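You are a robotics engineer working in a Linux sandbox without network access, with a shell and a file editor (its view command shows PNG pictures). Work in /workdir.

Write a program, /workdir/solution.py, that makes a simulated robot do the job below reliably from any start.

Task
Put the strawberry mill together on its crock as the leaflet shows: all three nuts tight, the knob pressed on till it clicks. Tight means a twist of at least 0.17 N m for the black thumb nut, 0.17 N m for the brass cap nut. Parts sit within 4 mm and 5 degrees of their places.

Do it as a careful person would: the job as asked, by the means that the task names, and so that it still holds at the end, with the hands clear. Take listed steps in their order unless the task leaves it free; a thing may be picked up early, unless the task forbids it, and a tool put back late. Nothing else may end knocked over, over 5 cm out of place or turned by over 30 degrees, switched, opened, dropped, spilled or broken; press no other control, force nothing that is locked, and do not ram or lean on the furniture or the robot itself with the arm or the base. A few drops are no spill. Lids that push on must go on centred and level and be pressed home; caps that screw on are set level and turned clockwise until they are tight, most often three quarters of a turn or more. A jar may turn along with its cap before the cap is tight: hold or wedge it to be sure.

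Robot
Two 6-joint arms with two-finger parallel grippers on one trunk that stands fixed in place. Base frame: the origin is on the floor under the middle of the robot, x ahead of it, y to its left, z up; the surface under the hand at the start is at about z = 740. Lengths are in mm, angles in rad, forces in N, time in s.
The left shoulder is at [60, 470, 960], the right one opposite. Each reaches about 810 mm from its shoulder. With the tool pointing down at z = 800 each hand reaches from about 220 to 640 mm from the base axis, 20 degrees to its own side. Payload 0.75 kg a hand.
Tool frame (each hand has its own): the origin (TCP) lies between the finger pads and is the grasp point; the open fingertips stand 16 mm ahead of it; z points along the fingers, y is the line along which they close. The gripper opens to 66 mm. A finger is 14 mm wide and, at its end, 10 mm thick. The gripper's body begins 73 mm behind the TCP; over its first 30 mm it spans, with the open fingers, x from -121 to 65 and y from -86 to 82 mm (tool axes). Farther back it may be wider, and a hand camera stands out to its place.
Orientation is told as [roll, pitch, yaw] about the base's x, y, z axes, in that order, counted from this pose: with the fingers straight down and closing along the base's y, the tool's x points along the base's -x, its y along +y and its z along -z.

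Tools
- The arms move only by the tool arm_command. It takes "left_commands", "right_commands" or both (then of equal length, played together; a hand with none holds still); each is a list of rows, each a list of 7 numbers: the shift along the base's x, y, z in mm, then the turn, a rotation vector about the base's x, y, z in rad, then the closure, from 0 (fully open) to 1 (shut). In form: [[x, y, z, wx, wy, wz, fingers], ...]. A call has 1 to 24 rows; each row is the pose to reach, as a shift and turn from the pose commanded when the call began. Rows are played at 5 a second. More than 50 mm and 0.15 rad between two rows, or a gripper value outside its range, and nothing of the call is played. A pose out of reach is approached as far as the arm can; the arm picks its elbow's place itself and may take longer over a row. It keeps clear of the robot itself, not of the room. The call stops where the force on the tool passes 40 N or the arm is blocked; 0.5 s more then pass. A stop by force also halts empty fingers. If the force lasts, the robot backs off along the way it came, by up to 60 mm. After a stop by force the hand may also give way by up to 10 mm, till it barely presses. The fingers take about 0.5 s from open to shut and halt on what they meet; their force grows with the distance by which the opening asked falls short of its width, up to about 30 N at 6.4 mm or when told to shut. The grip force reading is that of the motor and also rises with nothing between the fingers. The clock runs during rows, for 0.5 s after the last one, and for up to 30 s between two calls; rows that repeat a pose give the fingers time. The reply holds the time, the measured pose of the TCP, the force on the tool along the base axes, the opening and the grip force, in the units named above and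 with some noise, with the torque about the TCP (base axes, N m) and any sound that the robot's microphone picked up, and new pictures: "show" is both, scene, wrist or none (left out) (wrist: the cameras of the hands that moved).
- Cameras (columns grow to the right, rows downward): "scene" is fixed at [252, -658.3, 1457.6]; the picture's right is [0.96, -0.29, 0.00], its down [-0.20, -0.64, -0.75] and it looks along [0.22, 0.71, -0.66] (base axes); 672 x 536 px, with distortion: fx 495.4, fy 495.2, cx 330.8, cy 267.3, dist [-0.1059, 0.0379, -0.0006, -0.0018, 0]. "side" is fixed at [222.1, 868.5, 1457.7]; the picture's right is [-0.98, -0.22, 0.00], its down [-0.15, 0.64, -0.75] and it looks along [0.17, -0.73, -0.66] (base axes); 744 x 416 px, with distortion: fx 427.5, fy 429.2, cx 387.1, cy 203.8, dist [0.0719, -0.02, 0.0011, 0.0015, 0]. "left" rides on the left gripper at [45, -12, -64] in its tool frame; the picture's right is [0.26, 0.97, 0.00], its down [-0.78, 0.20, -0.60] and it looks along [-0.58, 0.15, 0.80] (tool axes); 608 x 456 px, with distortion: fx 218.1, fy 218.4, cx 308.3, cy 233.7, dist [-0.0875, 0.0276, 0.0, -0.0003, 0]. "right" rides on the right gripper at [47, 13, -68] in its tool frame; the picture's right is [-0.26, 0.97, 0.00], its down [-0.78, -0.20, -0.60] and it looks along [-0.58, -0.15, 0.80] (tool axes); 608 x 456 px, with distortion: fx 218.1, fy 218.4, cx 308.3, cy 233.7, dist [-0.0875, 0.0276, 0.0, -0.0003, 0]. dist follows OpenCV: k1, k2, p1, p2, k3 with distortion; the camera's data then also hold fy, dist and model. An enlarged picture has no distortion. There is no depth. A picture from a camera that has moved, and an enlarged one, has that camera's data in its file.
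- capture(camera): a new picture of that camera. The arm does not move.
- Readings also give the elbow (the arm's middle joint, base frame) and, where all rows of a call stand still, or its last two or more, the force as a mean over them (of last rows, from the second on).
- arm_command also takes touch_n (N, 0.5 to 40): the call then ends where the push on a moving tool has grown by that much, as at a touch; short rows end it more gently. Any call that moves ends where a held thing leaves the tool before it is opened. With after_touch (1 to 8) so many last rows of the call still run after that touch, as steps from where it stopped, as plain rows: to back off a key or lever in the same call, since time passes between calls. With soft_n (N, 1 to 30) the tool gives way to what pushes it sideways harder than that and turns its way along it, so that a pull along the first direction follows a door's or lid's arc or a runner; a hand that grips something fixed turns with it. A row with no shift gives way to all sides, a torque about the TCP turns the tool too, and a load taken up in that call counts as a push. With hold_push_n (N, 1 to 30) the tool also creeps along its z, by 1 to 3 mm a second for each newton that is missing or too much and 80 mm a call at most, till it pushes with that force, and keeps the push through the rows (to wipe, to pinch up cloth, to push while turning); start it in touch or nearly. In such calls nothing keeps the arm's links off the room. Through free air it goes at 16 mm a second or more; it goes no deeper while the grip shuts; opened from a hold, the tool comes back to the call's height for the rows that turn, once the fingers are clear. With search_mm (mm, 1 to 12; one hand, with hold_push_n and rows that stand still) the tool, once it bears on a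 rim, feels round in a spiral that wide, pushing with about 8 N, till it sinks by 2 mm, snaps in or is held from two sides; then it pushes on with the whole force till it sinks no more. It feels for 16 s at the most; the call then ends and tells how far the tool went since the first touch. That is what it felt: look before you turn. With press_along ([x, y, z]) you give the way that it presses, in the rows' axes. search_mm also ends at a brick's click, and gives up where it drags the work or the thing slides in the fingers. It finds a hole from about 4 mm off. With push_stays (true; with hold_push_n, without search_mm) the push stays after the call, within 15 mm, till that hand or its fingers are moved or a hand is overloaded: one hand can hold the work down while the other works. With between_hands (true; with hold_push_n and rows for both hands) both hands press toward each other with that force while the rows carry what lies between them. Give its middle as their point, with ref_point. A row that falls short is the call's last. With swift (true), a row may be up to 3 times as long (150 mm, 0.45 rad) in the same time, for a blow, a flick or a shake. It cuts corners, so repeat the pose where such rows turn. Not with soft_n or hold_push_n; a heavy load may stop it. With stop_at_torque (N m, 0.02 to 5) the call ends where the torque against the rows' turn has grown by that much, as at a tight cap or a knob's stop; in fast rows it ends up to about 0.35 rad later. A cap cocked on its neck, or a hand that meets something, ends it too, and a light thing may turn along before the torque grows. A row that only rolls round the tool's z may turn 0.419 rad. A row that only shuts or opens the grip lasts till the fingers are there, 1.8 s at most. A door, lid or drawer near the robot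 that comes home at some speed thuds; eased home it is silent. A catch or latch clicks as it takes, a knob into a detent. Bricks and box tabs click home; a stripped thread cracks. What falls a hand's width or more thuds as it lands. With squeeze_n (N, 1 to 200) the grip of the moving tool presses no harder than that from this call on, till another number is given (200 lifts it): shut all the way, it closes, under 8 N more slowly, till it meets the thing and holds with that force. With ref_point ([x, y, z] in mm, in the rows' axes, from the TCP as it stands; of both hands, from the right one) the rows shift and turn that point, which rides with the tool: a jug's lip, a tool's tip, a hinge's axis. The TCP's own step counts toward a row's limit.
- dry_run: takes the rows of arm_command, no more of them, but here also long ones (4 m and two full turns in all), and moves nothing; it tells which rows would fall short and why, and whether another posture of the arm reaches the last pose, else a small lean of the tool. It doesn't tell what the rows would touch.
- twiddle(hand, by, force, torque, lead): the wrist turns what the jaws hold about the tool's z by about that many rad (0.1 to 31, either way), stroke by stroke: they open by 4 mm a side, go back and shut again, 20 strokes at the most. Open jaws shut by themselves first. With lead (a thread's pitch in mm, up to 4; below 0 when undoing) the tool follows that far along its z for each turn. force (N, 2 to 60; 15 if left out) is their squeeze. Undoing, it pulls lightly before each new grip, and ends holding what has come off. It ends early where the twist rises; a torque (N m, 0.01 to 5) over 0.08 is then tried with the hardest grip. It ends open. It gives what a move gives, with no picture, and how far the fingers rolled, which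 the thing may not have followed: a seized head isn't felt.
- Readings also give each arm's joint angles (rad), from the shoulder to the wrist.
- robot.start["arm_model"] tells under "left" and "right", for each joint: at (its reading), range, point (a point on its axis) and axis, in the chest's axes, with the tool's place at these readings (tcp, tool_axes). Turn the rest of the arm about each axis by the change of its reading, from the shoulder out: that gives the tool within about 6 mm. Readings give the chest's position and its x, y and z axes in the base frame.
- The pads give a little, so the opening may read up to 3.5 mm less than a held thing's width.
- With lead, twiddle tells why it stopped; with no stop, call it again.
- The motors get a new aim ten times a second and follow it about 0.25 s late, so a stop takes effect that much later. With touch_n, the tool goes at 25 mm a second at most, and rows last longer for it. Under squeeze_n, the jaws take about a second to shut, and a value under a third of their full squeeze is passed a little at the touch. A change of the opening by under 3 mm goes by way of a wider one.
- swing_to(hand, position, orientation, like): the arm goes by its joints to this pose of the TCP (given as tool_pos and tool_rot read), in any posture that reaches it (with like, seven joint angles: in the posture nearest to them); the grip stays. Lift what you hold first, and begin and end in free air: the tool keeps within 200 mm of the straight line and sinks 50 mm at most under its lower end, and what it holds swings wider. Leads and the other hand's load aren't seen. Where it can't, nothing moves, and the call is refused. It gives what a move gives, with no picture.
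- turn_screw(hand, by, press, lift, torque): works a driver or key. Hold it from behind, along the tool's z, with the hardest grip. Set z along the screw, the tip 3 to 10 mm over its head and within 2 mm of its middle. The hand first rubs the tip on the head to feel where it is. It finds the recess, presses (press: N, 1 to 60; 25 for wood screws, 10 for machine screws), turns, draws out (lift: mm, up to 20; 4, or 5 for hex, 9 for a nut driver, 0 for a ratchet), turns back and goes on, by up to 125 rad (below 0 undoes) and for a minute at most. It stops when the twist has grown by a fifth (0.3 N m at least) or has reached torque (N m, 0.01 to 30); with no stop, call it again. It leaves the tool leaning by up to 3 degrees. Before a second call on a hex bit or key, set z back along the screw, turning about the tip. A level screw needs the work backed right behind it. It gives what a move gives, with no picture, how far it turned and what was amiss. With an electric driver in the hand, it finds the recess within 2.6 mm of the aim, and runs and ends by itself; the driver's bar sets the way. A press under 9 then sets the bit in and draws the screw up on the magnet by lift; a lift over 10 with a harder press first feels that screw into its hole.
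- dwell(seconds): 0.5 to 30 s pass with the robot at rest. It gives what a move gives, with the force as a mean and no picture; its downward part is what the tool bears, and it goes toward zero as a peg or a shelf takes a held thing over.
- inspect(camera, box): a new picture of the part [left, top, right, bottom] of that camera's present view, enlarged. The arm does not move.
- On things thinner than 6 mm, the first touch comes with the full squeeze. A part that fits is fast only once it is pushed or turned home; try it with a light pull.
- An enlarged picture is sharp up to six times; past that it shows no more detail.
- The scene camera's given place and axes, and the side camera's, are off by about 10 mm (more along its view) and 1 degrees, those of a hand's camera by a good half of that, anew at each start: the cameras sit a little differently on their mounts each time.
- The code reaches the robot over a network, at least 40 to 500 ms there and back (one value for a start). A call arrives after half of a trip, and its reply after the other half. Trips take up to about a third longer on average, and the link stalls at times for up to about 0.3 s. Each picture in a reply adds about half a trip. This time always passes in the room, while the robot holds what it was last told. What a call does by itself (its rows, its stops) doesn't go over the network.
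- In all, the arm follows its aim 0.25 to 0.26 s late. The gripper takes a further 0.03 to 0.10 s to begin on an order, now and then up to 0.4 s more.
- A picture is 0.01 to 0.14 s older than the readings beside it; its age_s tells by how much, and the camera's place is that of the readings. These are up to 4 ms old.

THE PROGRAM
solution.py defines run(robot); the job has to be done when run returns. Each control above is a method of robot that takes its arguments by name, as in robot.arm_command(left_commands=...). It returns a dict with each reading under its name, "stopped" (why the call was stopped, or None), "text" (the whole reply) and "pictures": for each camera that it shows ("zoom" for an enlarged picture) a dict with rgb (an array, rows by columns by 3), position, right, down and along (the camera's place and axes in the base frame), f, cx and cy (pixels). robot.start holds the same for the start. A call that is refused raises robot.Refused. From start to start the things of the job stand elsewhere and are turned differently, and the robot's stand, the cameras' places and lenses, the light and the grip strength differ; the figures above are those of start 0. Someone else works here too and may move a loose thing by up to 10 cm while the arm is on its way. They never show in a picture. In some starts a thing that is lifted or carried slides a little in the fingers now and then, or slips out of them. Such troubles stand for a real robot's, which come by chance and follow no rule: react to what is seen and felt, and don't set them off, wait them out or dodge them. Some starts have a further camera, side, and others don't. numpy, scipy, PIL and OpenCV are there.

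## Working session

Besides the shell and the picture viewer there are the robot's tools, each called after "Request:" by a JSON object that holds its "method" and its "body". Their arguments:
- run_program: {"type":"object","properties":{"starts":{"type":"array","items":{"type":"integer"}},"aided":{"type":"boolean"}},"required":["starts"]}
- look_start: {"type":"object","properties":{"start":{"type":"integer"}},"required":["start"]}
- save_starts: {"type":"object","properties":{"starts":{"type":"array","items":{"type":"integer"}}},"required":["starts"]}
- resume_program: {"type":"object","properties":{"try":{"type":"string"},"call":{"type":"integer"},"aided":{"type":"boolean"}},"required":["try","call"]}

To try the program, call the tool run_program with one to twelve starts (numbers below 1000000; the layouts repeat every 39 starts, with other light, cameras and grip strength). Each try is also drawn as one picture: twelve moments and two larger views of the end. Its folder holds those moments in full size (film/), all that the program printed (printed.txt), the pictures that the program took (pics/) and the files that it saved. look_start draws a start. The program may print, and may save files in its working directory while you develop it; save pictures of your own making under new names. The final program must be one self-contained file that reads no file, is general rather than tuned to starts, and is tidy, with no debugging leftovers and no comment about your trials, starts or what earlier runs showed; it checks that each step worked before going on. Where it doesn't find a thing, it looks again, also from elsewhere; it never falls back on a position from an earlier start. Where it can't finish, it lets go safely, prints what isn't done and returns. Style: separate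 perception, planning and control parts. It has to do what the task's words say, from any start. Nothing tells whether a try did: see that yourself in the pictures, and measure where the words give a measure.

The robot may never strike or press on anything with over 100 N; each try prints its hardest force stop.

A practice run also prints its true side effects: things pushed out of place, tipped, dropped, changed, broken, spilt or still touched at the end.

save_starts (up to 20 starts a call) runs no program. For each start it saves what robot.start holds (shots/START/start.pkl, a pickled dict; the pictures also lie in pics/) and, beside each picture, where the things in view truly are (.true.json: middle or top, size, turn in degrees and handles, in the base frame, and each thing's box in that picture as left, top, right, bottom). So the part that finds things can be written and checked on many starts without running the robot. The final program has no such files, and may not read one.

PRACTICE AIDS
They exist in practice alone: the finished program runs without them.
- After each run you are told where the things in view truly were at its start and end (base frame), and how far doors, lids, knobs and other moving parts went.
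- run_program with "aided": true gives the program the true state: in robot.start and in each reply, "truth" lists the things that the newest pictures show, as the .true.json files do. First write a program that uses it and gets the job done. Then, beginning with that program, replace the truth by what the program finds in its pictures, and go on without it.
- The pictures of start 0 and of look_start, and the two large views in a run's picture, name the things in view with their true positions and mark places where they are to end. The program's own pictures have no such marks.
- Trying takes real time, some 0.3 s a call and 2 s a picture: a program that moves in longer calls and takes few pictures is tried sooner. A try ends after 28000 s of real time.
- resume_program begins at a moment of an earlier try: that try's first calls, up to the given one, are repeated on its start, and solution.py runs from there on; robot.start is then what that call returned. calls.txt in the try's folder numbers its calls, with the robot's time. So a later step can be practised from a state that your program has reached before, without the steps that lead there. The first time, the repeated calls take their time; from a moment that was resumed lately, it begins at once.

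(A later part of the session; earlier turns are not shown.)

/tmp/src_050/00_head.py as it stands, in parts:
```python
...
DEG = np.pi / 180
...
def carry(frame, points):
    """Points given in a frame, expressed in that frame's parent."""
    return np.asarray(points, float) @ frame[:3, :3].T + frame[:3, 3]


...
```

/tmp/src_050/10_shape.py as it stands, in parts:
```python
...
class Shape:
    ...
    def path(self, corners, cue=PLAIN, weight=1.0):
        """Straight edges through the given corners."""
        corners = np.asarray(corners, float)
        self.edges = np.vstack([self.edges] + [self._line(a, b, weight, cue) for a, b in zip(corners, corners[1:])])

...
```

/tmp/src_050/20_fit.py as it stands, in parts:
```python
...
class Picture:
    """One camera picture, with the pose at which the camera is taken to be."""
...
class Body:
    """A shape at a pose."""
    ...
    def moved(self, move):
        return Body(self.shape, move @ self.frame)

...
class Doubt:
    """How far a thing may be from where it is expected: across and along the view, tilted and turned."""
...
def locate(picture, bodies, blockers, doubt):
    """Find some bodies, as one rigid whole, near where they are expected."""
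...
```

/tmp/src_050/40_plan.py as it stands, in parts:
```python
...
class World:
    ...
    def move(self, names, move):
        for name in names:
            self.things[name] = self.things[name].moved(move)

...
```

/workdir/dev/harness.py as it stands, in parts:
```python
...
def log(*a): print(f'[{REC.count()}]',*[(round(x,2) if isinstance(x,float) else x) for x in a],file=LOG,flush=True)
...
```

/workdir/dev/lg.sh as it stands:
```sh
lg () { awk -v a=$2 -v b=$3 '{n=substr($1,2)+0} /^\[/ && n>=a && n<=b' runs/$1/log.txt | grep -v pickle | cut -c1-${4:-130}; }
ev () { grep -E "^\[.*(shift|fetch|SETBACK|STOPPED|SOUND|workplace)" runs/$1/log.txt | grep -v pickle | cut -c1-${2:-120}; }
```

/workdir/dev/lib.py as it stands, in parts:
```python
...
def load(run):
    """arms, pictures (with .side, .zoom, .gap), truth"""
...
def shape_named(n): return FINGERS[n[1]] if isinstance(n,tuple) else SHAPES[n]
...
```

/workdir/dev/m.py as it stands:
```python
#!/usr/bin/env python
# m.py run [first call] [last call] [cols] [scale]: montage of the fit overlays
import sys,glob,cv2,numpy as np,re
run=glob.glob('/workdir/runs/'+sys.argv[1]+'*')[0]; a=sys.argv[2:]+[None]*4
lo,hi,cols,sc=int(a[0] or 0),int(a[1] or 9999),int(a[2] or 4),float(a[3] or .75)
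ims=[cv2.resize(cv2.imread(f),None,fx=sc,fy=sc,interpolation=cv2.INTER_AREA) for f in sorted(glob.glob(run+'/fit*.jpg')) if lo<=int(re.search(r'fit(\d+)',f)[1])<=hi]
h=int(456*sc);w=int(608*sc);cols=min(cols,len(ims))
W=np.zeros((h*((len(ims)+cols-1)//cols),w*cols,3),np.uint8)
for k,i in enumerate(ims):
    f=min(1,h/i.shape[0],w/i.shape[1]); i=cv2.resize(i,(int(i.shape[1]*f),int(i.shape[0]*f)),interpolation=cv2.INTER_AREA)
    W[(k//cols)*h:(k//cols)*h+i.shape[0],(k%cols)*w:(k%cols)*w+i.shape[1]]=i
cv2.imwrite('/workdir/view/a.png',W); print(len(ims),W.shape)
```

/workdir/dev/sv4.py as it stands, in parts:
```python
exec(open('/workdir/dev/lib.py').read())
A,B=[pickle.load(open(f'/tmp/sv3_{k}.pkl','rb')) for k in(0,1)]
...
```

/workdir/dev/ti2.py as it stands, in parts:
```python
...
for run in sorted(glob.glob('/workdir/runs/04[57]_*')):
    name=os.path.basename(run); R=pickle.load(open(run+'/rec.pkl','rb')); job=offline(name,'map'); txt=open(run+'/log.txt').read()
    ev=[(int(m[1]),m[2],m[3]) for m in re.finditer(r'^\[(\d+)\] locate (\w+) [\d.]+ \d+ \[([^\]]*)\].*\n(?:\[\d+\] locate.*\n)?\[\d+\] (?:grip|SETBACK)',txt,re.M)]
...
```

```bash
cd /workdir && cat src/85_fastening.py; source dev/lg.sh; ev 050_start98 | grep -v workplace | tail -8; ev 050_start95 | grep -v workplace | tail -8;  ev 050_start100 | grep -v workplace | tail -8
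```

```text
# =============================================================================
# Making parts fast
# =============================================================================

TIGHT = 0.26            # the twist that is aimed at, in N m
LEAST_TWIST = 0.19      # what will do where the fingers slip before that
NUT_OPENING = 39.0
NUT_WIDTH = 17.0        # the least opening that the fingers read on a nut or the knob


class Fastener(Fitter):
    """Screws the nuts down and presses the knob on."""

    def over(self, arm, name, height):
        """The upright tool pose with the fingertips this high over a part's foot."""
        upright = turn_between(arm.tool[:3, 2], -UP) @ arm.tool[:3, :3]
        return pose(self.world.frame(name)[:3, 3] + (height + TIP) * UP, upright)

    def above_seat(self, name):
        return self.world.frame(name)[2, 3] - self.seats(name)[0][2, 3]

    def reach_for(self, name):
        """Bring an open hand over a nut or the knob that is already on its pin; give the arm."""
        place = self.world.frame(name)[:3, 3]
        arm = self.planner.nearest(place)
        self.park(self.other(arm))
        arm.set_gap(NUT_OPENING)
        self.travel(arm, pose(place + 75 * UP, pointing(bearing(place - arm.shoulder), 0)))
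        self.look_at_mill(arm, Doubt(14, 5, 1 * DEG, 6 * DEG))
        arm.settle(self.over(arm, name, 20 + 16 * (name == 'knob')), within=1.5, height=2)
        return arm

    def take(self, arm, name, roll):
        """Roll the open hand to an angle and shut it on a nut or the knob that is on its pin."""
        arm.roll_to(roll, **FAST)
        for doubt in (Doubt(6, 3, 1 * DEG), Doubt(18, 6, 1 * DEG)):
            fit = self.sight(arm, [self.world.things[name]], doubt)
            if fit.score > GOOD_FIT - 0.1:
                break
        else:
            self.mill.remove(name)
            self.lose(name)
        self.world.put(name, levelled(name, fit.move @ self.world.frame(name)))
        log('nut at', (self.world.frame(name)[:3, 3] - self.seats(name)[0][:3, 3]).round(1), [t[1:] for t in truths([name.split()[-1]]) if t[4][1] > 800])  #dev
        arm.settle(self.over(arm, name, 12 if name == 'knob' else 6), within=1, height=1.5)
        arm.set_gap(0)
        if arm.gap < NUT_WIDTH:
            raise Setback(f'the fingers missed the {name}')
        arm.follow([arm.joints], force=-3 * UP, free=False, step=8)

    def let_go(self, arm, name):
        arm.ease()
        arm.set_gap(NUT_OPENING)
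        arm.glide(self.over(arm, name, 8))

    def wring(self, arm, end):
        """Turn a nut that binds on by small steps, up to a roll angle; give the twist if it proves tight."""
        twists = []
        while arm.roll > end and (len(twists) < 3 or twists[-1] > 0.1):
            arm.roll_by(-0.03)
            twists.append(arm.twist)
            log('nudge', arm.roll, arm.twist, arm.reading('ft_torque')[2])  #dev
            if len(twists) > 1 and min(twists[-2:]) > TIGHT:
                return min(twists[-2:])
            if len(twists) == 10:
                return np.median(twists[-6:]) if np.median(twists[-6:]) > LEAST_TWIST else None
        return None

    def stroke(self, arm, end, pace):
        """Turn a nut clockwise, as far as a roll angle; give the twist if it got tight.

        Slow strokes go in short legs, so that a tight nut cannot take the crock far round with it.
        """
        legs = 1 if pace is FAST else int((arm.roll - end) / 0.6) + 1
        for aim in np.linspace(arm.roll, end, legs + 1)[1:]:
            ran_free = arm.roll_to(aim, stop_at_torque=BINDING, **pace)
            log('stroke', pace is FAST, ran_free, arm.roll, arm.twist, arm.reading('ft_torque')[2])  #dev
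            if arm.gap < NUT_WIDTH:
                break
            twist = (not ran_free or arm.twist > BINDING) and self.wring(arm, end - 0.15)
            if twist:
                return twist
        return None

    def screw_down(self, arm, name, low=-ROLL_LIMIT, high=ROLL_LIMIT):
        """Turn a nut stroke by stroke till it is tight.  The hand starts and ends open round it."""
        for _ in range(int(70 / (high - low))):
            self.take(arm, name, high)
            twist = self.stroke(arm, low, FAST if name != 'cap' and self.above_seat(name) > 2.8 else SLOW)
            self.let_go(arm, name)
            if twist and self.above_seat(name) > 4:
                raise Setback(f'the {name} binds high on its thread')
            if twist:
                print(f'The {name} is tight: it bore a twist of {twist:.2f} N m.')
                return
        raise Setback(f'the {name} does not get tight')

    def look_at_crank(self, arm):
        """See which way the crank points; give how far it has turned since it was last seen."""
        world = self.world
        shaft = world.frame('cap')[:3, 3]
        crank = Body(SHAPES['crank'], standing(*shaft[:2], self.seats('crank')[0][2, 3], yaw_of(world.frame('crank'))))
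        for roll in (ROLL_LIMIT, 0.5, -1.8):
            arm.roll_to(roll, **FAST)
            fit = self.sight(arm, [crank], Doubt(3, 2, 3 * DEG, np.pi, crank.frame[:3, 3]), [world.things['cap']])
            if fit.score > POOR_FIT:
                turned = wrap(yaw_of(fit.move @ crank.frame) - yaw_of(world.frame('crank')))
                for name in ('paddle', 'crank'):
                    world.put(name, world.frame(name) @ standing(0, 0, 0, turned))
                log('crank', fit.score, yaw_of(world.frame('crank')) / DEG, truths(['crank', 'cap']))  #dev
                return turned
        raise Setback('the crank is not to be seen')

    def point_crank(self, arm, yaw, follows):
        """Turn the cap clockwise till the crank, which goes along once the cap is down, points a certain way."""
        lost = 0.0
        for count in range(16):
            turned = abs(self.look_at_crank(arm))
            lost = lost + 8 * DEG if count and follows and turned < 3 * DEG else 0.0
            follows = follows or turned > 25 * DEG
            need = (yaw_of(self.world.frame('crank')) - yaw) % (2 * np.pi)
            if follows and abs(wrap(need)) < 7 * DEG:
                return
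            self.take(arm, 'cap', ROLL_LIMIT)
            end = max(arm.roll - need - lost, -ROLL_LIMIT) if follows else -ROLL_LIMIT
            arm.roll_to(end, stop_at_torque=BINDING, **FAST if not follows and self.above_seat('cap') > 2 else {})
            self.let_go(arm, 'cap')
        raise Setback('the crank does not turn along with its cap')

    def hold_crank(self, arm):
        """Take the crank's end from the side."""
        crank, other = self.world.things['crank'], self.other(arm)
        joints = arm.calibration.joints_for(shifted(crank.frame @ CRANK_HOLD.tool @ pose((0, 0, -100)), 40 * UP))
        if joints is None:
            raise Setback('the other hand cannot reach the crank')
        arm.set_gap(50)
        arm.swing(arm.joints * (1, 1, 1, 0, 0, 1) - (0, 0, 0, 0, 0.4, 0))
        arm.follow([joints])
        for back, up, doubt in ((60, 22, Doubt(16, 10, 3 * DEG, 6 * DEG)), (25, 6, Doubt(5, 3, 1 * DEG, 3 * DEG))):
            arm.settle(shifted(crank.frame @ CRANK_HOLD.tool @ pose((0, 0, -back)), up * UP), within=2, height=2)
            fit = self.sight(arm, [crank], doubt, self.in_view(arm, 'crank') + fingers_at(other.tool, other.gap))
            if fit.score > POOR_FIT:
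                crank = crank.moved(fit.move)
        arm.settle(crank.frame @ CRANK_HOLD.tool, within=2, height=1.5)
        arm.set_gap(0)
        log('holding', arm.gap)  #dev
        if abs(arm.gap - CRANK_HOLD.width) > 4:
            raise Setback('the other hand missed the crank')

    def tighten_cap(self, arm):
        """Screw the cap down while the other hand holds the crank; then turn the crank over the bar."""
        holder = self.other(arm)
        yaw = self.planner.crank_turn(holder, self.world.frame('crank'))
        self.point_crank(arm, yaw, False)
        facing = wrap(arm.roll + yaw - bearing(arm.tool[:3, 0]))
        middle = np.clip(facing, -ROLL_LIMIT, ROLL_LIMIT)
        arm.roll_to(middle, **FAST)
        self.hold_crank(holder)
        self.screw_down(arm, 'cap', max(facing - 1.75, -ROLL_LIMIT), min(facing + 1.75, ROLL_LIMIT))
        arm.roll_to(middle, **FAST)
        self.withdraw(holder)
        bar = self.world.frame('bar')
        self.point_crank(arm, yaw_of(bar) + np.pi * (bar[:3, 0] @ (arm.shoulder - bar[:3, 3]) < 0), True)

    def press_knob(self, arm):
        """Push the knob, which is in the fingers, down its pin till it clicks."""
        over_pin = arm.tool
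        for force in (6, 10, 14, 18, 22, 26, 30):
            if self.link.clicked:
                break
            arm.glide(pose((*over_pin[:2, 3], arm.tool[2, 3]), over_pin[:3, :3]), force=-force * UP, free=False, step=8)
            log('push', force, arm.tool[2, 3] - over_pin[2, 3], arm.reading('contact_force').round(), truths(['knob', 'crank']))  #dev
        self.world.move(['knob'], pose(arm.tool[:3, 3] - over_pin[:3, 3]))
        if not self.link.clicked:
            raise Setback('the knob did not click')
        print('The knob has clicked home.')

    def fasten(self, arm, name):
        """Make a nut or the knob fast.  The hand is over it or, just after putting it on, shut on it."""
        if name == 'knob':
            if arm.closure < 1:
                self.take(arm, name, arm.roll)
            self.press_knob(arm)
        else:
            if arm.closure == 1:
                self.let_go(arm, name)
            if name == 'cap':
                self.tighten_cap(arm)
            else:
                self.screw_down(arm, name)
        self.withdraw(arm)
        if name != 'knob' and self.view_from(arm, self.world.things['bar'].middle, 130, 5):
            self.look_at_mill(arm, Doubt(14, 5, 1 * DEG, 8 * DEG))

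    def way_to_middle(self, arm):
        """The shift along the bar that would take the hopper to the middle of the crock, as seen from above."""
        arm.set_gap(FULL_GAP)
        self.view_from(arm, self.world.things['bar'].middle, 130, 5)
        self.look_at_mill(arm, Doubt(14, 5, 1 * DEG, 8 * DEG))
        hopper = self.world.frame('hopper')
        crock = Body(SHAPES['crock'], hopper @ inverse(pose(SEATS['hopper'].offset)))
        fit = self.sight(arm, [crock], Doubt(5, 0.5, 0.2 * DEG, 2 * DEG), self.in_view(arm, 'crock'))
        if fit.score < POOR_FIT:
            raise Setback('the crock is not to be seen under the hopper')
        self.world.put('crock', fit.move @ crock.frame)
        log('off middle', (carry(fit.move, crock.middle) - crock.middle) @ hopper[:3, :3], truths(['crock', 'hopper', 'cap']))  #dev
        return hopper[:3, 0] * (hopper[:3, 0] @ (carry(fit.move, crock.middle) - crock.middle))

    def centre_hopper(self):
        """Screwing pushes the hopper to an end of its play in the crock, and the shaft leans towards the crank.

        Where the two add up, slide the hopper back by the bar.
        """
        arm = self.planner.nearest(self.world.frame('bar')[:3, 3])
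        for _ in range(3):
            way = self.way_to_middle(arm)
            hold = way @ self.world.frame('crank')[:3, 0] < -0.9 and self.planner.bar_hold()
            if not hold:
                return
            arm = hold[1].arm
            self.close_in('bar', *hold)
            self.shove(arm, way, 0.8)
            self.withdraw(arm)
[616] STOPPED arm_command stopped in row 5 (right hand): the torque grew by the amount asked; the commanded pose is now 
[630] shift crank right 4.69 [ 490. -420.  744.]
[658] fetch crank right 0.09 0.0 42.2 42.2
[697] fetch cap right 0.18 0.0 45 45
[834] SETBACK cap the other hand missed the crank 
[948] shift knob right 2.8 [ 450. -420.  744.]
[971] fetch knob right 0.07 0.0 44 44
[1014] SOUND heard: snap
[758] SETBACK cap the cap is not in the fingers 
[759] STOPPED arm_command stopped in row 1 (right hand): the held thing left the tool; the commanded pose is now the mea
[770] shift cap right 2.23 [390.   0. 740.]
[788] fetch cap left 0.55 0.0 45 45
[957] STOPPED arm_command stopped in row 10 (left hand): the torque grew by the amount asked; the commanded pose is now 
[987] shift knob right 0.31 [390.   0. 740.]
[1007] fetch knob left 0.58 0.0 44 44
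[1054] SOUND heard: snap
[619] SETBACK crank the crank is not in the fingers 
[620] STOPPED arm_command stopped in row 1 (right hand): the held thing left the tool; the commanded pose is now the mea
[637] fetch crank right 2.05 45.0 42.2 42.2
[687] shift cap right 1.02 [300.   0. 740.]
[709] fetch cap left 0.08 0.0 45 45
[904] shift knob right 0.11 [300.   0. 740.]
[929] fetch knob left 0.08 0.0 44 44
[978] SOUND heard: snap
```

```bash
cd /workdir && source dev/lg.sh; lg 050_start98 810 880 170 | grep -vE "stroke|nudge"; python dev/m.py 050_start98 818 856 4 0.7
```

```text
[817] locate crank 0.61 363 [ 12.4   9.6  -1.4  -1.6  -0.9 -32.6] 0.31
[817] crank 0.61 111.12 [('crank', [413.0, -137.0, 870.0], 110.0, 2, [855.0, 884.0]), ('cap', [423.0, -162.0, 874.0], 90.0, 2, [865.0, 883.0])]
[823] locate crank 0.46 209 [-13.8  12.2 -10.    0.2   1.6   1.7] 0.16
[825] locate crank 0.43 225 [ 5.2  0.6 -4.2 -0.1 -0.  -3.5] 0.16
[834] holding 0.2
[834] SETBACK cap the other hand missed the crank 
[844] locate hopper+bar 0.48 325 [ 1.5 -6.1 -0.1 -0.  -0.1  0.5] 0.23
[847] locate crank 0.59 400 [ 2.9  1.5 -2.5 -3.1 -0.7 -6.4] 0.34
[847] crank 0.59 105.2 [('crank', [417.0, -141.0, 869.0], 105.0, 3, [854.0, 884.0]), ('cap', [424.0, -167.0, 874.0], 84.0, 3, [865.0, 883.0])]
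[849] locate cap 0.68 400 [-0.2  1.2 -0.  -2.5 -1.   0.2] 0.09
[849] nut at [-2.4  1.4 -0.3] [([424.0, -167.0, 874.0], 84.0, 3, [865.0, 883.0])]
[860] locate crank 0.63 248 [-15.3 -13.2  -0.5  -1.2  -0.5  42.5] 0.39
[860] crank 0.63 147.73 [('crank', [400.0, -154.0, 870.0], 147.0, 1, [856.0, 883.0]), ('cap', [423.0, -169.0, 874.0], 125.0, 1, [865.0, 883.0])]
[862] locate cap 0.69 392 [-0.2 -1.5 -0.2 -0.6 -1.2  0. ] 0.1
[862] nut at [-2.6 -0.1 -0.5] [([423.0, -169.0, 874.0], 125.0, 1, [865.0, 883.0])]
[875] locate crank 0.57 400 [ 14.5  10.9  -1.   -0.7  -0.2 -38.5] 0.3
[875] crank 0.57 109.22 [('crank', [415.0, -143.0, 870.0], 109.0, 1, [856.0, 883.0]), ('cap', [424.0, -169.0, 874.0], 86.0, 1, [865.0, 882.0])]
5 (638, 1700, 3)
```

View /workdir/view/a.png

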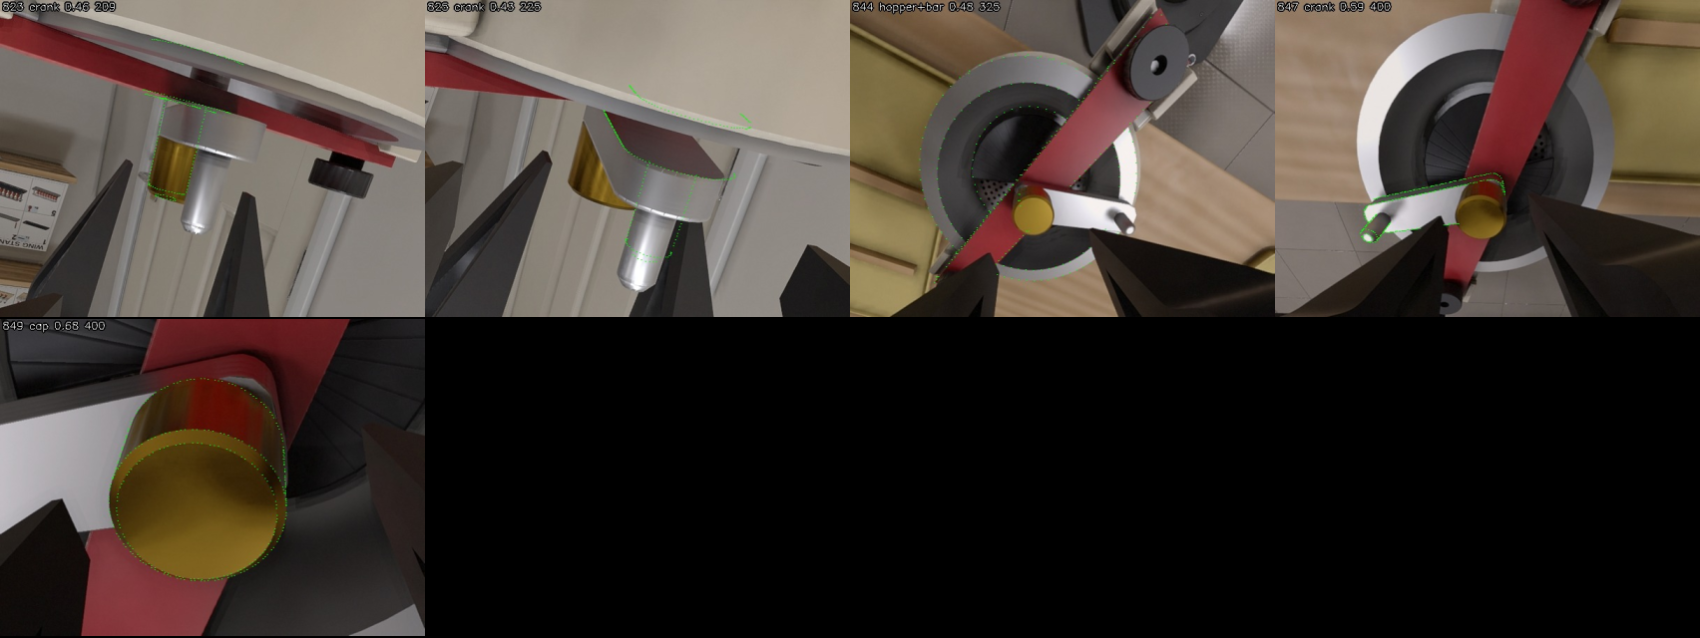

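```bash
cd /workdir && sed -n 75,352p src/20_fit.py | grep -vE '^\s*$' | sed -n 1,260p; tail -8 dev/lib.py
```

```text
    def distances(self, points, most):
        """How far the points are outside the surface, up to a limit."""
        tree, local = self.shape.surface(), carry(inverse(self.frame), points)
        near = np.all((local > tree.mins - most) & (local < tree.maxes + most), axis=1)
        found = np.full(len(points), float(most))
        found[near] = np.minimum(tree.query(local[near], distance_upper_bound=most)[0], most)
        found[near] *= np.where(self.shape.contains(local[near]), -1, 1)
        return found
    def moved(self, move):
        return Body(self.shape, move @ self.frame)
    @property
    def middle(self):
        return carry(self.frame, self.shape.middle)
def visible_edges(picture, bodies, blockers=(), limit=500):
    """Samples of the bodies' edges that the picture should show."""
    found = []
    for body in bodies:
        rows = body.shape.edges_from(carry(inverse(body.frame), picture.eye))
        found.append(np.c_[carry(body.frame, rows[:, :3]), rows[:, 3:6] @ body.frame[:3, :3].T, rows[:, 6:]])
    found = np.vstack(found)
    found = found[picture.shows(picture.project(found[:, :3]), 3)]
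    found = found[np.abs(np.sum(unit(found[:, :3] - picture.eye) * found[:, 3:6], 1)) < 0.97]
    found = thinned(found, 2 * limit)
    for body in [*blockers, *bodies]:
        found = found[~body.hides(found[:, :3], picture.eye)]
    return thinned(found, limit)
def thinned(rows, limit):
    return rows if len(rows) <= limit else rows[np.linspace(0, len(rows) - 1, limit).astype(int)]
def pixel_normals(picture, edges):
    pixels = picture.project(edges[:, :3])
    along = unit(picture.project(edges[:, :3] + 0.1 * edges[:, 3:6]) - pixels)
    return pixels, np.c_[-along[:, 1], along[:, 0]]
def edge_jacobian(picture, edges, centre):
    """How far each edge moves across itself in the picture with a shift and a turn about centre."""
    pixels, normals = pixel_normals(picture, edges)
    gradient = np.column_stack([np.sum((picture.project(edges[:, :3] + 0.05 * axis) - pixels) * normals, 1) / 0.05
                                for axis in np.eye(3)])
    return np.c_[gradient, np.cross(edges[:, :3] - centre, gradient)]
def vagueness(picture, bodies, blockers):
    """How ill a picture would tell where the ends of the mill's ears are, in mm."""
    edges, centre = visible_edges(picture, bodies, blockers, 2000), bodies[0].middle
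    jacobian = edge_jacobian(picture, edges, centre)
    spread = np.linalg.inv(jacobian.T @ jacobian / 10 + loosely(5, 1 * DEG, 3 * DEG))
    return float(np.sqrt(np.diag(spread) @ (1, 1, 1, 0, 0, STUD_X ** 2)))
EDGE_HALF = 0.035
def agreement(change, cues):
    """1 where a change of colour goes the cue's way, 0 where it goes against it."""
    return np.clip(0.6 + np.sum(change * cues, -1) / 0.06, 0, 1) + 0.3 * ~np.any(cues, axis=-1)
def edges_across(picture, pixels, normals, cues, reach, blur, most=6):
    """Edges met along each normal: their offsets in pixels and their clearness from 0 to 1."""
    step = max(0.5, blur / 2)
    count = int(reach / step) + 3
    offsets = np.arange(-count, count + 1) * step
    line = pixels[:, None] + offsets[None, :, None] * normals[:, None]
    aside = np.c_[normals[:, 1], -normals[:, 0]][:, None] * 1.6 * blur
    left, middle, right = (picture.sample(picture.tones(blur), line + k * aside) for k in (-1, 0, 1))
    change = np.gradient((left + middle + right) / 3, step, axis=1) * blur * 2.5
    slope = np.linalg.norm(change, axis=2)
    askew = np.linalg.norm(right - left, axis=2) / 3.2 * 2.5
    a, b, c = slope[:, :-2], slope[:, 1:-1], slope[:, 2:]
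    strength = np.maximum(b - 1.5 * askew[:, 1:-1], 0)
    clearness = strength ** 2 / (strength ** 2 + EDGE_HALF ** 2) * (0.7 + 0.3 * strength / (strength + 0.2))
    clearness *= agreement(change[:, 1:-1], cue_vectors(cues)[:, None])
    clearness *= (b >= a) & (b > c) & picture.shows(line[:, 1:-1], 1)
    place = offsets[1:-1] + step * 0.5 * (a - c) / np.minimum(a - 2 * b + c, -1e-9) * (clearness > 0)
    best = np.argsort(-clearness, axis=1)[:, :most]
    return np.take_along_axis(place, best, 1), np.take_along_axis(clearness, best, 1)
class EdgeEvidence:
    """The edges found in one picture near the predicted edges of some bodies."""
    def __init__(self, picture, bodies, blockers, centre, reach_mm, limit):
        edges = visible_edges(picture, bodies, blockers, limit)
        self.points, self.weights, self.count = edges[:, :3], edges[:, 6], len(edges)
        if self.count < 8:
            return
        depth = np.maximum((self.points - picture.eye) @ picture.frame[:3, 2], 20)
        self.scale = picture.focal[0] / depth
        reach = float(np.clip(reach_mm * np.median(self.scale), 3, 60))
        blur = 0.8 if reach < 9 else 1.3 if reach < 22 else 2.2
        pixels, normals = pixel_normals(picture, edges)
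        self.offsets, self.clearness = edges_across(picture, pixels, normals, edges[:, 7], reach, blur)
        self.jacobian = edge_jacobian(picture, edges, centre)
    def pull(self, move, spread_mm):
        """For a trial move: each sample's miss in pixels, its support and its spread in pixels."""
        spread = np.maximum(spread_mm * self.scale, 0.7)
        miss = self.offsets - (self.jacobian @ move)[:, None]
        near = self.clearness * np.exp(-0.5 * (miss / spread[:, None]) ** 2)
        total = near.sum(1)
        return (near * miss).sum(1) / (total + 1e-9), near.max(1), spread
class Fit:
    """The outcome of fitting: the move that was found and how well the edges agree."""
    def __init__(self, move, score, count, information, centre):
        self.move, self.score, self.count = move, score, count
        self.information, self.centre = information, centre
def refine(views, bodies, centre, prior, reach, finest=0.15, limit=400, start=None):
    """Move the bodies together till their edges lie on the pictures' edges.
    views holds (picture, blocking bodies); prior is the 6 x 6 information matrix
    of the move, a shift and a turn about centre.
    """
    total = np.zeros(6) if start is None else np.array(start, float)
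    reaches = [reach]
    while reaches[-1] > 5 * finest:
        reaches.append(reaches[-1] / 2.2)
    score, count, information = 0.0, 0, prior
    for reach in reaches + reaches[-1:]:
        move = move_about(centre, total)
        moved = [b.moved(move) for b in bodies]
        evidence = [EdgeEvidence(p, moved, blockers, centre + total[:3], reach, limit) for p, blockers in views]
        evidence = [e for e in evidence if e.count >= 8]
        if not evidence:
            return Fit(move, 0.0, 0, 0 * prior, centre)
        step = np.zeros(6)
        for spread in np.geomspace(reach / 2, max(reach / 4.5, finest), 7):
            information, push = prior.copy(), -prior @ (total + step)
            for e in evidence:
                miss, support, pixels = e.pull(step, spread)
                weight = e.weights * support / (support + 0.15) / pixels ** 2 * min(1.0, 80 / e.count)
                information += e.jacobian.T @ (e.jacobian * weight[:, None])
                push += e.jacobian.T @ (weight * miss)
            step += np.linalg.solve(information, push)
        total = np.r_[total[:3] + step[:3], turn_of(turn(step[3:]) @ turn(total[3:]))]
        count = sum(e.count for e in evidence)
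        score = (sum(e.weights @ e.pull(step, 1.5 * finest)[1] for e in evidence)
                 / sum(e.weights.sum() for e in evidence))
    return Fit(move_about(centre, total), float(score), count, information - prior, centre + total[:3])
def loosely(shift, tilt, yaw=None, axis=UP):
    """Information matrix for a move of about this shift, tilt of the axis and turn about it."""
    along = np.outer(axis, axis)
    information = np.zeros((6, 6))
    information[:3, :3] = np.diag(np.ones(3) / np.square(shift))
    information[3:, 3:] = (np.eye(3) - along) / tilt ** 2 + along / (yaw or tilt) ** 2
    return information
class EdgeMaps:
    """How well each pixel of a shrunk picture suits an edge of a given cue and direction."""
    def __init__(self, picture, shrink, span):
        tones = picture.tones(0.8)
        if shrink > 1:
            tones = cv2.resize(tones, None, fx=1 / shrink, fy=1 / shrink, interpolation=cv2.INTER_AREA)
        self.gx, self.gy = (cv2.Sobel(tones, cv2.CV_32F, *order) / 4 for order in ((1, 0), (0, 1)))
        xx, yy, xy = (self.gx * self.gx).sum(2), (self.gy * self.gy).sum(2), (self.gx * self.gy).sum(2)
        energy = np.hypot(xx - yy, 2 * xy)
        self.angle = 0.5 * np.arctan2(2 * xy, xx - yy)
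        self.clearness = energy / (energy + (2.2 * EDGE_HALF) ** 2)
        self.span, self.made = span, {}
    def windows(self, cue, direction):
        """Indexed by row and column, the square of the map around that pixel."""
        key = (abs(cue), (direction + 8 * (cue < 0)) % (16 if cue else 8))
        if key not in self.made:
            angle = key[1] * np.pi / 8
            match = self.clearness * np.exp(-0.5 * (wrap(self.angle - angle, np.pi) / (14 * DEG)) ** 2)
            match = match * agreement(self.gx * np.cos(angle) + self.gy * np.sin(angle), CUES[key[0]])
            wide = cv2.dilate(match.astype(np.float32), np.ones((3, 3), np.uint8))
            wide = cv2.GaussianBlur(wide, (0, 0), 1.0) - cv2.blur(wide, (21, 21)) * 0.5
            self.made[key] = np.lib.stride_tricks.sliding_window_view(
                np.pad(wide, (self.span, self.span + 2)), (2 * self.span + 1,) * 2)
        return self.made[key]
def spaced(limit, step, period=None):
    """Values from -limit to limit, or right round if that covers the period."""
    if period and 2 * limit >= period:
        count = int(np.ceil(period / step))
        return wrap(np.arange(count) * period / count, period)
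    count = int(limit / step + 0.6)
    return np.arange(-count, count + 1) * step
class Doubt:
    """How far a thing may be from where it is expected: across and along the view, tilted and turned."""
    def __init__(self, shift, depth=3.0, tilt=0.4 * DEG, yaw=3 * DEG, pivot=None):
        self.shift, self.depth, self.tilt, self.yaw, self.pivot = shift, depth, tilt, yaw, pivot
def trial_moves(picture, bodies, blockers, centre, doubt, size, grain):
    """The turns and depths worth trying, each with the edges that would then be seen."""
    axis, sight = bodies[0].frame[:3, 2], centre - picture.eye
    step = 2.5 * grain / size
    tilts = [(a, b, 0) for a, b in itertools.product(spaced(doubt.tilt, 2 * step), repeat=2)
             if np.hypot(a, b) < doubt.tilt + step]
    shown, edges = None, None
    for yaw in spaced(doubt.yaw, step, bodies[0].shape.period) if bodies[0].shape.period else [0]:
        if shown is None or abs(yaw - shown) > 12 * DEG:
            shown, move = yaw, move_about(centre, np.r_[0, 0, 0, axis * yaw])
            edges = visible_edges(picture, [b.moved(move) for b in bodies], blockers, 140)
        for tilt, depth in itertools.product(tilts, spaced(doubt.depth, step * norm(sight))):
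            lean = move_about(centre, np.r_[unit(sight) * depth, bodies[0].frame[:3, :3] @ tilt])
            rest = lean @ move_about(centre, np.r_[0, 0, 0, axis * (yaw - shown)])
            if len(edges) >= 12:
                yield rest @ move, np.c_[carry(rest, edges[:, :3]), edges[:, 3:6] @ rest[:3, :3].T, edges[:, 6:]]
def search(picture, trials, centre, reach, grain, keep):
    """Slide each trial's edges across the picture; give the moves that match best."""
    shrink = max(1, int(grain * picture.pixels_per_mm(centre)))
    span = int(np.ceil(reach * picture.pixels_per_mm(centre) / shrink))
    maps = EdgeMaps(picture, shrink, span)
    middle, found = picture.project(centre), []
    for move, edges in trials:
        pixels, normals = pixel_normals(picture, edges)
        directions = np.round(np.arctan2(normals[:, 1], normals[:, 0]) / (np.pi / 8)).astype(int)
        scores = np.zeros((2 * span + 1,) * 2, np.float32)
        for k in np.flatnonzero(picture.shows(pixels)):
            column, row = ((pixels[k] + 0.5) / shrink).astype(int)
            scores += np.float32(edges[k, 6]) * maps.windows(int(edges[k, 7]), directions[k])[row, column]
        scores /= edges[:, 6].sum()
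        peaks = np.argwhere(scores == cv2.dilate(scores, np.ones((5, 5), np.uint8)))
        found += [(scores[v, u], u, v, move) for v, u in peaks[np.argsort(-scores[tuple(peaks.T)])[:2]]]
    moves = []
    for _, u, v, move in sorted(found, key=lambda f: -f[0])[:keep]:
        ray = picture.rays(middle + shrink * np.array([u - span, v - span]))[0]
        moves.append(turned_about(move, picture.eye, turn_between(centre - picture.eye, ray)))
    return moves
def locate(picture, bodies, blockers, doubt):
    """Find some bodies, as one rigid whole, near where they are expected."""
    points = np.vstack([carry(b.frame, b.shape.edges[:, :3]) for b in bodies])
    shown = points[picture.shows(picture.project(points))]
    axis = bodies[0].frame[:3, 2]
    centre = bodies[0].middle if doubt.pivot is None else doubt.pivot
    if doubt.yaw < 10 * DEG and bodies[0].shape.period and len(shown):
        centre = shown.mean(0)
    best = Fit(np.eye(4), 0.0, 0, np.zeros((6, 6)), centre)
    if len(shown) < 12 or not picture.shows(picture.project(centre), -picture.width):
        return best
    size = np.sqrt(np.mean(np.sum((shown - centre) ** 2, 1))) * 1.2
    pixel = 1 / picture.pixels_per_mm(centre)
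    grain = max(np.clip(size / 45, 0.4, 1.6), pixel, doubt.shift / 40, size * doubt.tilt / 14)
    prior = loosely(doubt.shift, doubt.tilt / 2, doubt.yaw / 2, axis)
    sight = unit(centre - picture.eye)
    prior[:3, :3] += np.outer(sight, sight) * ((2 / doubt.depth) ** 2 - doubt.shift ** -2.0)
    trials = trial_moves(picture, bodies, blockers, centre, doubt, size, grain)
    for move in search(picture, trials, centre, doubt.shift, grain, 8 if doubt.tilt > 10 * DEG else 4):
        start = np.r_[carry(move, centre) - centre, turn_of(move)]
        if doubt.yaw > 10 * DEG or doubt.tilt > 10 * DEG:
            lead = move_about(centre, np.r_[0, 0, 0, start[3:] if doubt.tilt > 10 * DEG else axis * (start[3:] @ axis)])
            start = difference(lead, move, centre)
        else:
            lead = np.eye(4)
        fit = refine([(picture, blockers)], [b.moved(lead) for b in bodies], centre, prior,
                     2.5 * grain, max(0.12, 0.4 * pixel), start=start)
        fit.move = fit.move @ lead
        best = max(best, fit, key=lambda f: f.score)
    return best
    im=pic.sample(pic.rgb,pic.project(carry(F,g)))[:,:,::-1].astype(float); lo,hi=np.percentile(im,(2,99.5)); im=np.clip((im-lo)/(hi-lo)*255,0,255).astype(np.uint8).copy()
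    for x in range(int(np.ceil(xs[0]/10))*10,int(xs[1]),10):
        for y in range(int(np.ceil(ys[0]/10))*10,int(ys[1]),10): cv2.circle(im,(int((x-xs[0])*sc),int((ys[1]-y)*sc)),1,(0,0,255),-1)
        cv2.putText(im,str(x),(int((x-xs[0])*sc)-8,10),0,.35,(255,0,0))
    for y in range(int(np.ceil(ys[0]/10))*10,int(ys[1]),10): cv2.putText(im,str(y),(0,int((ys[1]-y)*sc)+3),0,.35,(255,0,0))
    return im
from scipy.optimize import least_squares
_g=open('/workdir/dev/geo.py').read(); exec(_g[_g.index('def fitparams'):_g.index('def tru(')])
```

```bash
cd /workdir && cat > dev/h2.py <<'E'
exec(open('/workdir/dev/lib.py').read())
import os,re
def lf(f):
    d=pickle.load(open(f,'rb')); p=Picture.__new__(Picture); vars(p).update(d['pic']); p._tones={}; p.rgb=cv2.imdecode(np.frombuffer(d['png'],np.uint8),1)
    return p,[Body(shape_named(n),F) for n,F in d['bodies']],[(n,Body(shape_named(n),F)) for n,F in d['blockers']],Doubt(**d['doubt']),d
for run in sorted(glob.glob('/workdir/runs/04[789]_*')+glob.glob('/workdir/runs/050_*')):
    L=open(run+'/log.txt').read().split('\n'); calls=[]
    for k,l in enumerate(L):
        if '] holding' in l:
            c=[int(m[1:m.index(']')]) for m in L[k-2:k] if 'locate crank' in m]
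            if len(c)==2: calls.append((c,l.split()[-1]))
    for c,gap in calls:
        p,B,K,D,d=lf(run+f'/fit{c[0]:04d}_crank.pkl'); p2,B2,K2,D2,d2=lf(run+f'/fit{c[1]:04d}_crank.pkl')
        tip=lambda F:carry(F,(56,0,8)); end=tip(d2['move']@B2[0].frame); out=[(d['score'],tip(d['move']@B[0].frame)-end)]
        for names in (('cap',),('cap','bar','hopper')):
            f=locate(p,B+[b for n,b in K if n in names],[b for n,b in K if n not in names],D); out.append((f.score,tip(f.move@B[0].frame)-end))
        print(os.path.basename(run),gap,(end-tip(B[0].frame)).round(),round(d2['score'],2),' | '.join(f'{s:.2f} {v.round(0)}' for s,v in out))
E
python dev/h2.py
```

```text
047_start41 18.3 [ 1. -3. -2.] 0.58 0.58 [1. 0. 0.] | 0.53 [2. 3. 0.] | 0.42 [2. 2. 2.]
047_start43 18.2 [ 2. -1.  1.] 0.52 0.48 [-1. -1. -0.] | 0.47 [ 0.  0. -0.] | 0.33 [2. 3. 0.]
047_start45 18.0 [ 3. -2. -4.] 0.46 0.41 [ 1. -1. -1.] | 0.28 [ -2.   4. -10.] | 0.30 [-0.  0.  2.]
047_start47 18.3 [ 2. -0. -2.] 0.58 0.49 [-2.  2. -0.] | 0.56 [-2.  3. -0.] | 0.31 [ 1. -4.  0.]
047_start52 18.1 [-1. -2.  2.] 0.45 0.43 [-2. -4. -1.] | 0.41 [ 3.  5. -0.] | 0.29 [-1. -2. -1.]
047_start56 18.1 [ 3. -1. -0.] 0.47 0.53 [-0. -1. -1.] | 0.53 [-0. -1. -1.] | 0.32 [1. 1. 1.]
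047_start57 18.1 [ 2.  1. -2.] 0.36 0.43 [-1. -2.  0.] | 0.50 [1. 1. 0.] | 0.28 [0. 1. 1.]
047_start58 17.9 [ 1. -1. -2.] 0.51 0.53 [ 0. -1. -0.] | 0.51 [ 2.  4. -0.] | 0.36 [3. 5. 2.]
047_start59 18.4 [-2.  1. -3.] 0.51 0.45 [ 0. -0. -0.] | 0.33 [-1.  2. -0.] | 0.23 [ 3. -4.  1.]
047_start61 18.0 [-0. -0. -3.] 0.49 0.50 [-1. -1.  0.] | 0.48 [ 5.  9. -0.] | 0.31 [-1. -3. -0.]
048_start45 18.3 [ 2.  2. -5.] 0.38 0.50 [-0.  2.  0.] | 0.34 [ 11.  -8. -10.] | 0.22 [-13.  -8.   1.]
048_start55 18.3 [-2.  0. -0.] 0.47 0.51 [-1.  2.  0.] | 0.48 [-0.  0.  0.] | 0.30 [-1.  0.  1.]
048_start62 18.1 [-2. -3. -2.] 0.5 0.44 [-0. -0.  0.] | 0.47 [3. 6. 0.] | 0.22 [2. 4. 1.]
048_start63 18.4 [-2. -2. -3.] 0.36 0.28 [-5. -3. -1.] | 0.44 [ 1. -2. -0.] | 0.27 [ 2. -4.  1.]
048_start66 18.2 [-1.  1. -3.] 0.49 0.52 [-1.  1.  0.] | 0.37 [ -2. -16.  -9.] | 0.34 [ 2. -6.  2.]
048_start78 18.1 [ 1. -1. -2.] 0.51 0.45 [-1. -2. -0.] | 0.51 [2. 4. 0.] | 0.35 [2. 4. 3.]
048_start79 17.9 [-0.  1. -2.] 0.47 0.47 [ 0. -0.  0.] | 0.43 [ 1. -1.  0.] | 0.32 [ 1. -2.  1.]
048_start80 18.1 [ 0.  0. -1.] 0.49 0.55 [-1. -1.  0.] | 0.50 [2. 2. 0.] | 0.38 [2. 3. 2.]
048_start82 18.5 [ 0. -0.  0.] 0.51 0.51 [-1. -1. -0.] | 0.51 [ 1.  1. -0.] | 0.31 [1. 1. 2.]
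049_start49 18.2 [ 1. -1. -2.] 0.43 0.48 [-1.  2. -0.] | 0.26 [-1.  2. -9.] | 0.36 [ 3. -6.  1.]
049_start65 18.3 [ 1.  1. -3.] 0.44 0.54 [-1. -1. -0.] | 0.42 [-1. -3. -1.] | 0.33 [ 3.  6. -0.]
049_start81 18.1 [-5. -9. -6.] 0.23 0.44 [-7. -2. -2.] | 0.30 [ 2. 12. -3.] | 0.31 [13.  8.  8.]
049_start83 18.5 [4. 2. 0.] 0.36 0.52 [ 0.  0. -0.] | 0.41 [ 1.  1. -0.] | 0.32 [3. 4. 1.]
049_start84 18.5 [ 1. -0. -4.] 0.41 0.47 [-0.  1.  0.] | 0.56 [-0.  2.  0.] | 0.28 [ 2. -5.  1.]
049_start85 18.1 [-1. -2. -1.] 0.49 0.64 [-1.  1.  0.] | 0.35 [ 8.  3. -9.] | 0.34 [ 4. -1.  0.]
049_start86 18.2 [-5. -2. -0.] 0.43 0.49 [ 3.  2. -1.] | 0.48 [ 4.  1. -1.] | 0.34 [-2. -1. -1.]
049_start87 18.4 [-1. -2. -3.] 0.52 0.51 [-0. -1. -0.] | 0.41 [ 3.  7. -1.] | 0.37 [4. 9. 1.]
049_start88 18.6 [  2. -28.  -6.] 0.26 0.31 [0. 3. 4.] | 0.40 [-4. 27.  4.] | 0.24 [-4. 28.  6.]
049_start89 18.4 [-3.  4. -0.] 0.51 0.47 [-3. -4. -1.] | 0.43 [ 4.  4. -1.] | 0.23 [-3. -3. -0.]
049_start90 18.4 [-3. -3. -3.] 0.49 0.44 [ 0.  0. -0.] | 0.50 [2. 3. 0.] | 0.23 [ 7. 12.  1.]
049_start91 18.1 [ 1.  2. -1.] 0.54 0.48 [-0. -1. -0.] | 0.49 [-2. -6. -0.] | 0.37 [ -4. -10.  -0.]
050_start100 18.0 [ 1. -1. -2.] 0.54 0.50 [-0.  0. -0.] | 0.41 [-1. -1. -1.] | 0.35 [2. 4. 1.]
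050_start101 18.3 [ 1.  1. -1.] 0.57 0.56 [-1. -2. -0.] | 0.57 [ 0.  1. -0.] | 0.39 [1. 2. 1.]
050_start102 18.3 [-2.  0. -2.] 0.46 0.45 [-2.  2. -1.] | 0.38 [-7.  9. -0.] | 0.32 [ 3. -4.  1.]
050_start92 18.2 [-8.  9. -7.] 0.43 0.48 [-2. -3. -5.] | 0.32 [ 8. -4. -5.] | 0.36 [ 11. -10.   5.]
050_start93 18.5 [-3. 12. -7.] 0.48 0.49 [-5. -6.  1.] | 0.35 [-12. -12.   5.] | 0.23 [-2. -7.  6.]
050_start94 18.1 [ -6. -12. -14.] 0.19 0.36 [-3. -0.  4.] | 0.29 [ 5. 16.  4.] | 0.28 [ 5.  7. 13.]
050_start95 18.0 [ 2. -1. -1.] 0.52 0.54 [-1. -1. -0.] | 0.38 [ 3. -6. -0.] | 0.33 [2. 4. 2.]
050_start96 17.9 [ 1.  2. -1.] 0.54 0.47 [-0. -1. -1.] | 0.46 [-1. -3. -0.] | 0.33 [1. 1. 1.]
050_start97 18.2 [-2. -1. -1.] 0.46 0.44 [ 2. -0.  0.] | 0.48 [5. 5. 1.] | 0.34 [5. 7. 3.]
050_start98 0.2 [ -8.  13. -14.] 0.43 0.46 [-7. -1.  4.] | 0.33 [  8. -12.   3.] | 0.31 [ 10. -15.  14.]
050_start98 18.2 [ 0. -1. -1.] 0.41 0.54 [-2.  3. -1.] | 0.28 [-1.  1. -9.] | 0.32 [ 0. -2.  0.]
050_start99 18.6 [-5.  4.  1.] 0.37 0.49 [-2.  1. -2.] | 0.39 [ 4. -6. -2.] | 0.31 [-3.  0. -0.]
```

```bash
cd /workdir && python - <<'E'
s=open('dev/h2.py').read()
s=s[:s.index("        tip=lambda")]+'''        tip=lambda F:carry(F,(56,0,8)); end=tip(d2['move']@B2[0].frame); t0=tip(B[0].frame); out=[(d2['score'],end-t0)]; KK=[b for n,b in K]; KK2=[b for n,b in K2]
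        for D1,D2 in ((Doubt(6,3,1.5*DEG,3*DEG),Doubt(3,2,1*DEG,2*DEG)),(Doubt(4,2,1*DEG,2*DEG),Doubt(3,2,1*DEG,2*DEG))):
            f=locate(p,B,KK,D1); b=B[0].moved(f.move) if f.score>0.36 else B[0]; out.append((f.score,tip(f.move@B[0].frame)-t0))
            f=locate(p2,[b],KK2,D2); out.append((f.score,tip(f.move@b.frame)-t0))
        print(os.path.basename(run)[4:],' | '.join(f'{s:.2f} {v.round(0)}' for s,v in out))
'''
open('dev/h3.py','w').write(s)
E
python dev/h3.py | tr -d '.' | sed 's/  */ /g'
```

```text
start41 058 [ 1 -3 -2] | 054 [ 1 -3 -2] | 062 [ 1 -4 -2] | 055 [ 2 -3 -2] | 062 [ 1 -4 -2]
start43 052 [ 2 -1 1] | 048 [ 2 -3 1] | 053 [ 2 -2 1] | 047 [ 2 -2 1] | 053 [ 1 -2 1]
start45 046 [ 3 -2 -4] | 047 [ 1 2 -5] | 043 [ 2 1 -5] | 047 [ 1 2 -5] | 043 [ 2 -0 -4]
start47 058 [ 2 -0 -2] | 048 [ 0 1 -3] | 057 [ 1 0 -2] | 049 [ 0 1 -3] | 057 [ 1 0 -2]
start52 045 [-1 -2 2] | 041 [-1 -3 1] | 045 [-1 -2 2] | 040 [-1 -3 1] | 045 [-1 -2 2]
start56 047 [ 3 -1 -0] | 047 [ 3 -1 -1] | 045 [ 2 -2 -1] | 047 [ 3 -1 -1] | 045 [ 2 -2 -1]
start57 036 [ 2 1 -2] | 043 [ 1 -1 -2] | 041 [ 2 2 -1] | 041 [ 1 -0 -2] | 043 [ 2 2 -1]
start58 051 [ 1 -1 -2] | 053 [ 1 -2 -3] | 051 [ 1 -2 -2] | 051 [ 1 -2 -3] | 050 [ 1 -1 -2]
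start59 051 [-2 1 -3] | 045 [-1 0 -3] | 050 [-2 1 -3] | 043 [-1 -1 -4] | 050 [-2 0 -3]
start61 049 [-0 -0 -3] | 051 [-1 -1 -3] | 049 [-0 -0 -3] | 051 [-1 -1 -3] | 049 [-0 -0 -3]
start45 038 [ 2 2 -5] | 050 [ 2 3 -5] | 039 [ 2 2 -5] | 050 [ 2 3 -5] | 039 [ 2 2 -5]
start55 047 [-2 0 -0] | 054 [-3 1 -0] | 047 [-3 0 -0] | 054 [-3 1 -0] | 047 [-2 -0 -0]
start62 050 [-2 -3 -2] | 043 [-0 -1 -2] | 045 [-1 -1 -2] | 043 [-0 -1 -2] | 044 [-0 -1 -2]
start63 036 [-2 -2 -3] | 049 [-3 1 -3] | 041 [-2 -2 -3] | 047 [-2 0 -3] | 044 [-2 -1 -3]
start66 049 [-1 1 -3] | 041 [-1 1 -2] | 050 [-1 1 -2] | 042 [-1 1 -2] | 050 [-0 1 -2]
start78 051 [ 1 -1 -2] | 048 [ 1 -1 -2] | 052 [ 1 -1 -2] | 047 [ 1 -1 -2] | 052 [ 1 -1 -2]
start79 047 [-0 1 -2] | 047 [-0 0 -2] | 047 [-0 0 -2] | 047 [-0 0 -2] | 047 [-0 1 -2]
start80 049 [ 0 0 -1] | 055 [-0 -1 -1] | 049 [ 0 0 -1] | 054 [-0 -1 -1] | 049 [ 0 0 -1]
start82 051 [ 0 -0 0] | 053 [-0 -1 0] | 051 [ 0 -0 0] | 053 [-0 -1 0] | 051 [ 0 -0 0]
start49 043 [ 1 -1 -2] | 037 [-0 1 -2] | 043 [-4 -2 -2] | 037 [-0 1 -2] | 043 [-4 -2 -2]
start65 044 [ 1 1 -3] | 054 [-0 -0 -3] | 043 [ 1 1 -3] | 054 [-0 -0 -3] | 043 [ 1 1 -3]
start81 023 [-5 -9 -6] | 052 [-2 1 -1] | 033 [-1 -1 0] | 052 [-2 1 -1] | 033 [-1 -1 0]
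start83 036 [4 2 0] | 047 [ 3 -0 -0] | 032 [4 2 0] | 047 [ 3 -0 -0] | 032 [ 4 2 -0]
start84 041 [ 1 -0 -4] | 048 [ 1 1 -4] | 041 [ 1 0 -4] | 050 [ 1 1 -4] | 049 [ 1 1 -4]
start85 049 [-1 -2 -1] | 062 [-2 -1 -2] | 047 [-2 -1 -2] | 062 [-2 -1 -2] | 047 [-2 -1 -2]
start86 043 [-5 -2 -0] | 048 [-2 0 -2] | 045 [-5 -1 -0] | 048 [-2 0 -2] | 045 [-5 -2 -0]
start87 052 [-1 -2 -3] | 050 [-1 -2 -4] | 051 [-1 -2 -3] | 049 [-0 -1 -4] | 051 [-1 -2 -3]
start88 026 [ 2 -28 -6] | 047 [-4 2 -2] | 037 [-3 1 -2] | 042 [-2 -0 -2] | 046 [-1 -1 -1]
start89 051 [-3 4 -0] | 046 [-3 3 0] | 052 [-3 4 -0] | 044 [-3 3 0] | 051 [-3 4 -0]
start90 049 [-3 -3 -3] | 043 [-2 -2 -3] | 056 [-2 -2 -2] | 042 [-2 -1 -3] | 056 [-2 -2 -2]
start91 054 [ 1 2 -1] | 050 [ 0 1 -1] | 053 [ 1 2 -1] | 049 [ 0 1 -1] | 053 [ 1 2 -1]
start100 054 [ 1 -1 -2] | 053 [ 1 -0 -2] | 056 [ 1 -1 -2] | 053 [ 1 -1 -2] | 057 [ 1 -1 -2]
start101 057 [ 1 1 -1] | 056 [ 0 1 -1] | 058 [ 1 1 -1] | 056 [ 0 1 -1] | 059 [ 0 1 -1]
start102 046 [-2 0 -2] | 046 [-4 2 -2] | 046 [-2 0 -2] | 046 [-3 2 -2] | 046 [-2 0 -2]
start92 043 [-8 9 -7] | 045 [ 1 3 -4] | 040 [ 1 2 -3] | 044 [ 1 1 -4] | 040 [ 1 2 -2]
start93 048 [-3 12 -7] | 040 [ 2 3 -6] | 038 [ 2 3 -5] | 030 [ 2 3 -3] | 041 [ 3 2 -5]
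start94 019 [ -6 -12 -14] | 041 [-0 3 -1] | 023 [-3 1 -1] | 040 [ 0 3 -1] | 023 [ 2 1 -6]
start95 052 [ 2 -1 -1] | 053 [ 1 -2 -2] | 051 [ 2 -0 -1] | 053 [ 1 -1 -2] | 049 [ 2 -0 -1]
start96 054 [ 1 2 -1] | 046 [ 0 0 -1] | 051 [ 0 1 -1] | 051 [ 0 0 -1] | 055 [ 0 1 -1]
start97 046 [-2 -1 -1] | 047 [ 0 -1 -1] | 040 [-2 -2 -2] | 047 [ 0 -1 -1] | 040 [-1 -2 -1]
start98 043 [ -8 13 -14] | 042 [ 0 1 -3] | 044 [ 1 0 -2] | 042 [ 0 0 -2] | 044 [ 1 0 -2]
start98 041 [ 0 -1 -1] | 053 [-2 2 -2] | 042 [ 0 -0 -1] | 053 [-1 1 -1] | 046 [ 0 -0 -1]
start99 037 [-5 4 1] | 045 [-0 -1 -1] | 053 [ 0 -1 -0] | 043 [ 0 -1 -1] | 053 [ 1 -1 -0]
```

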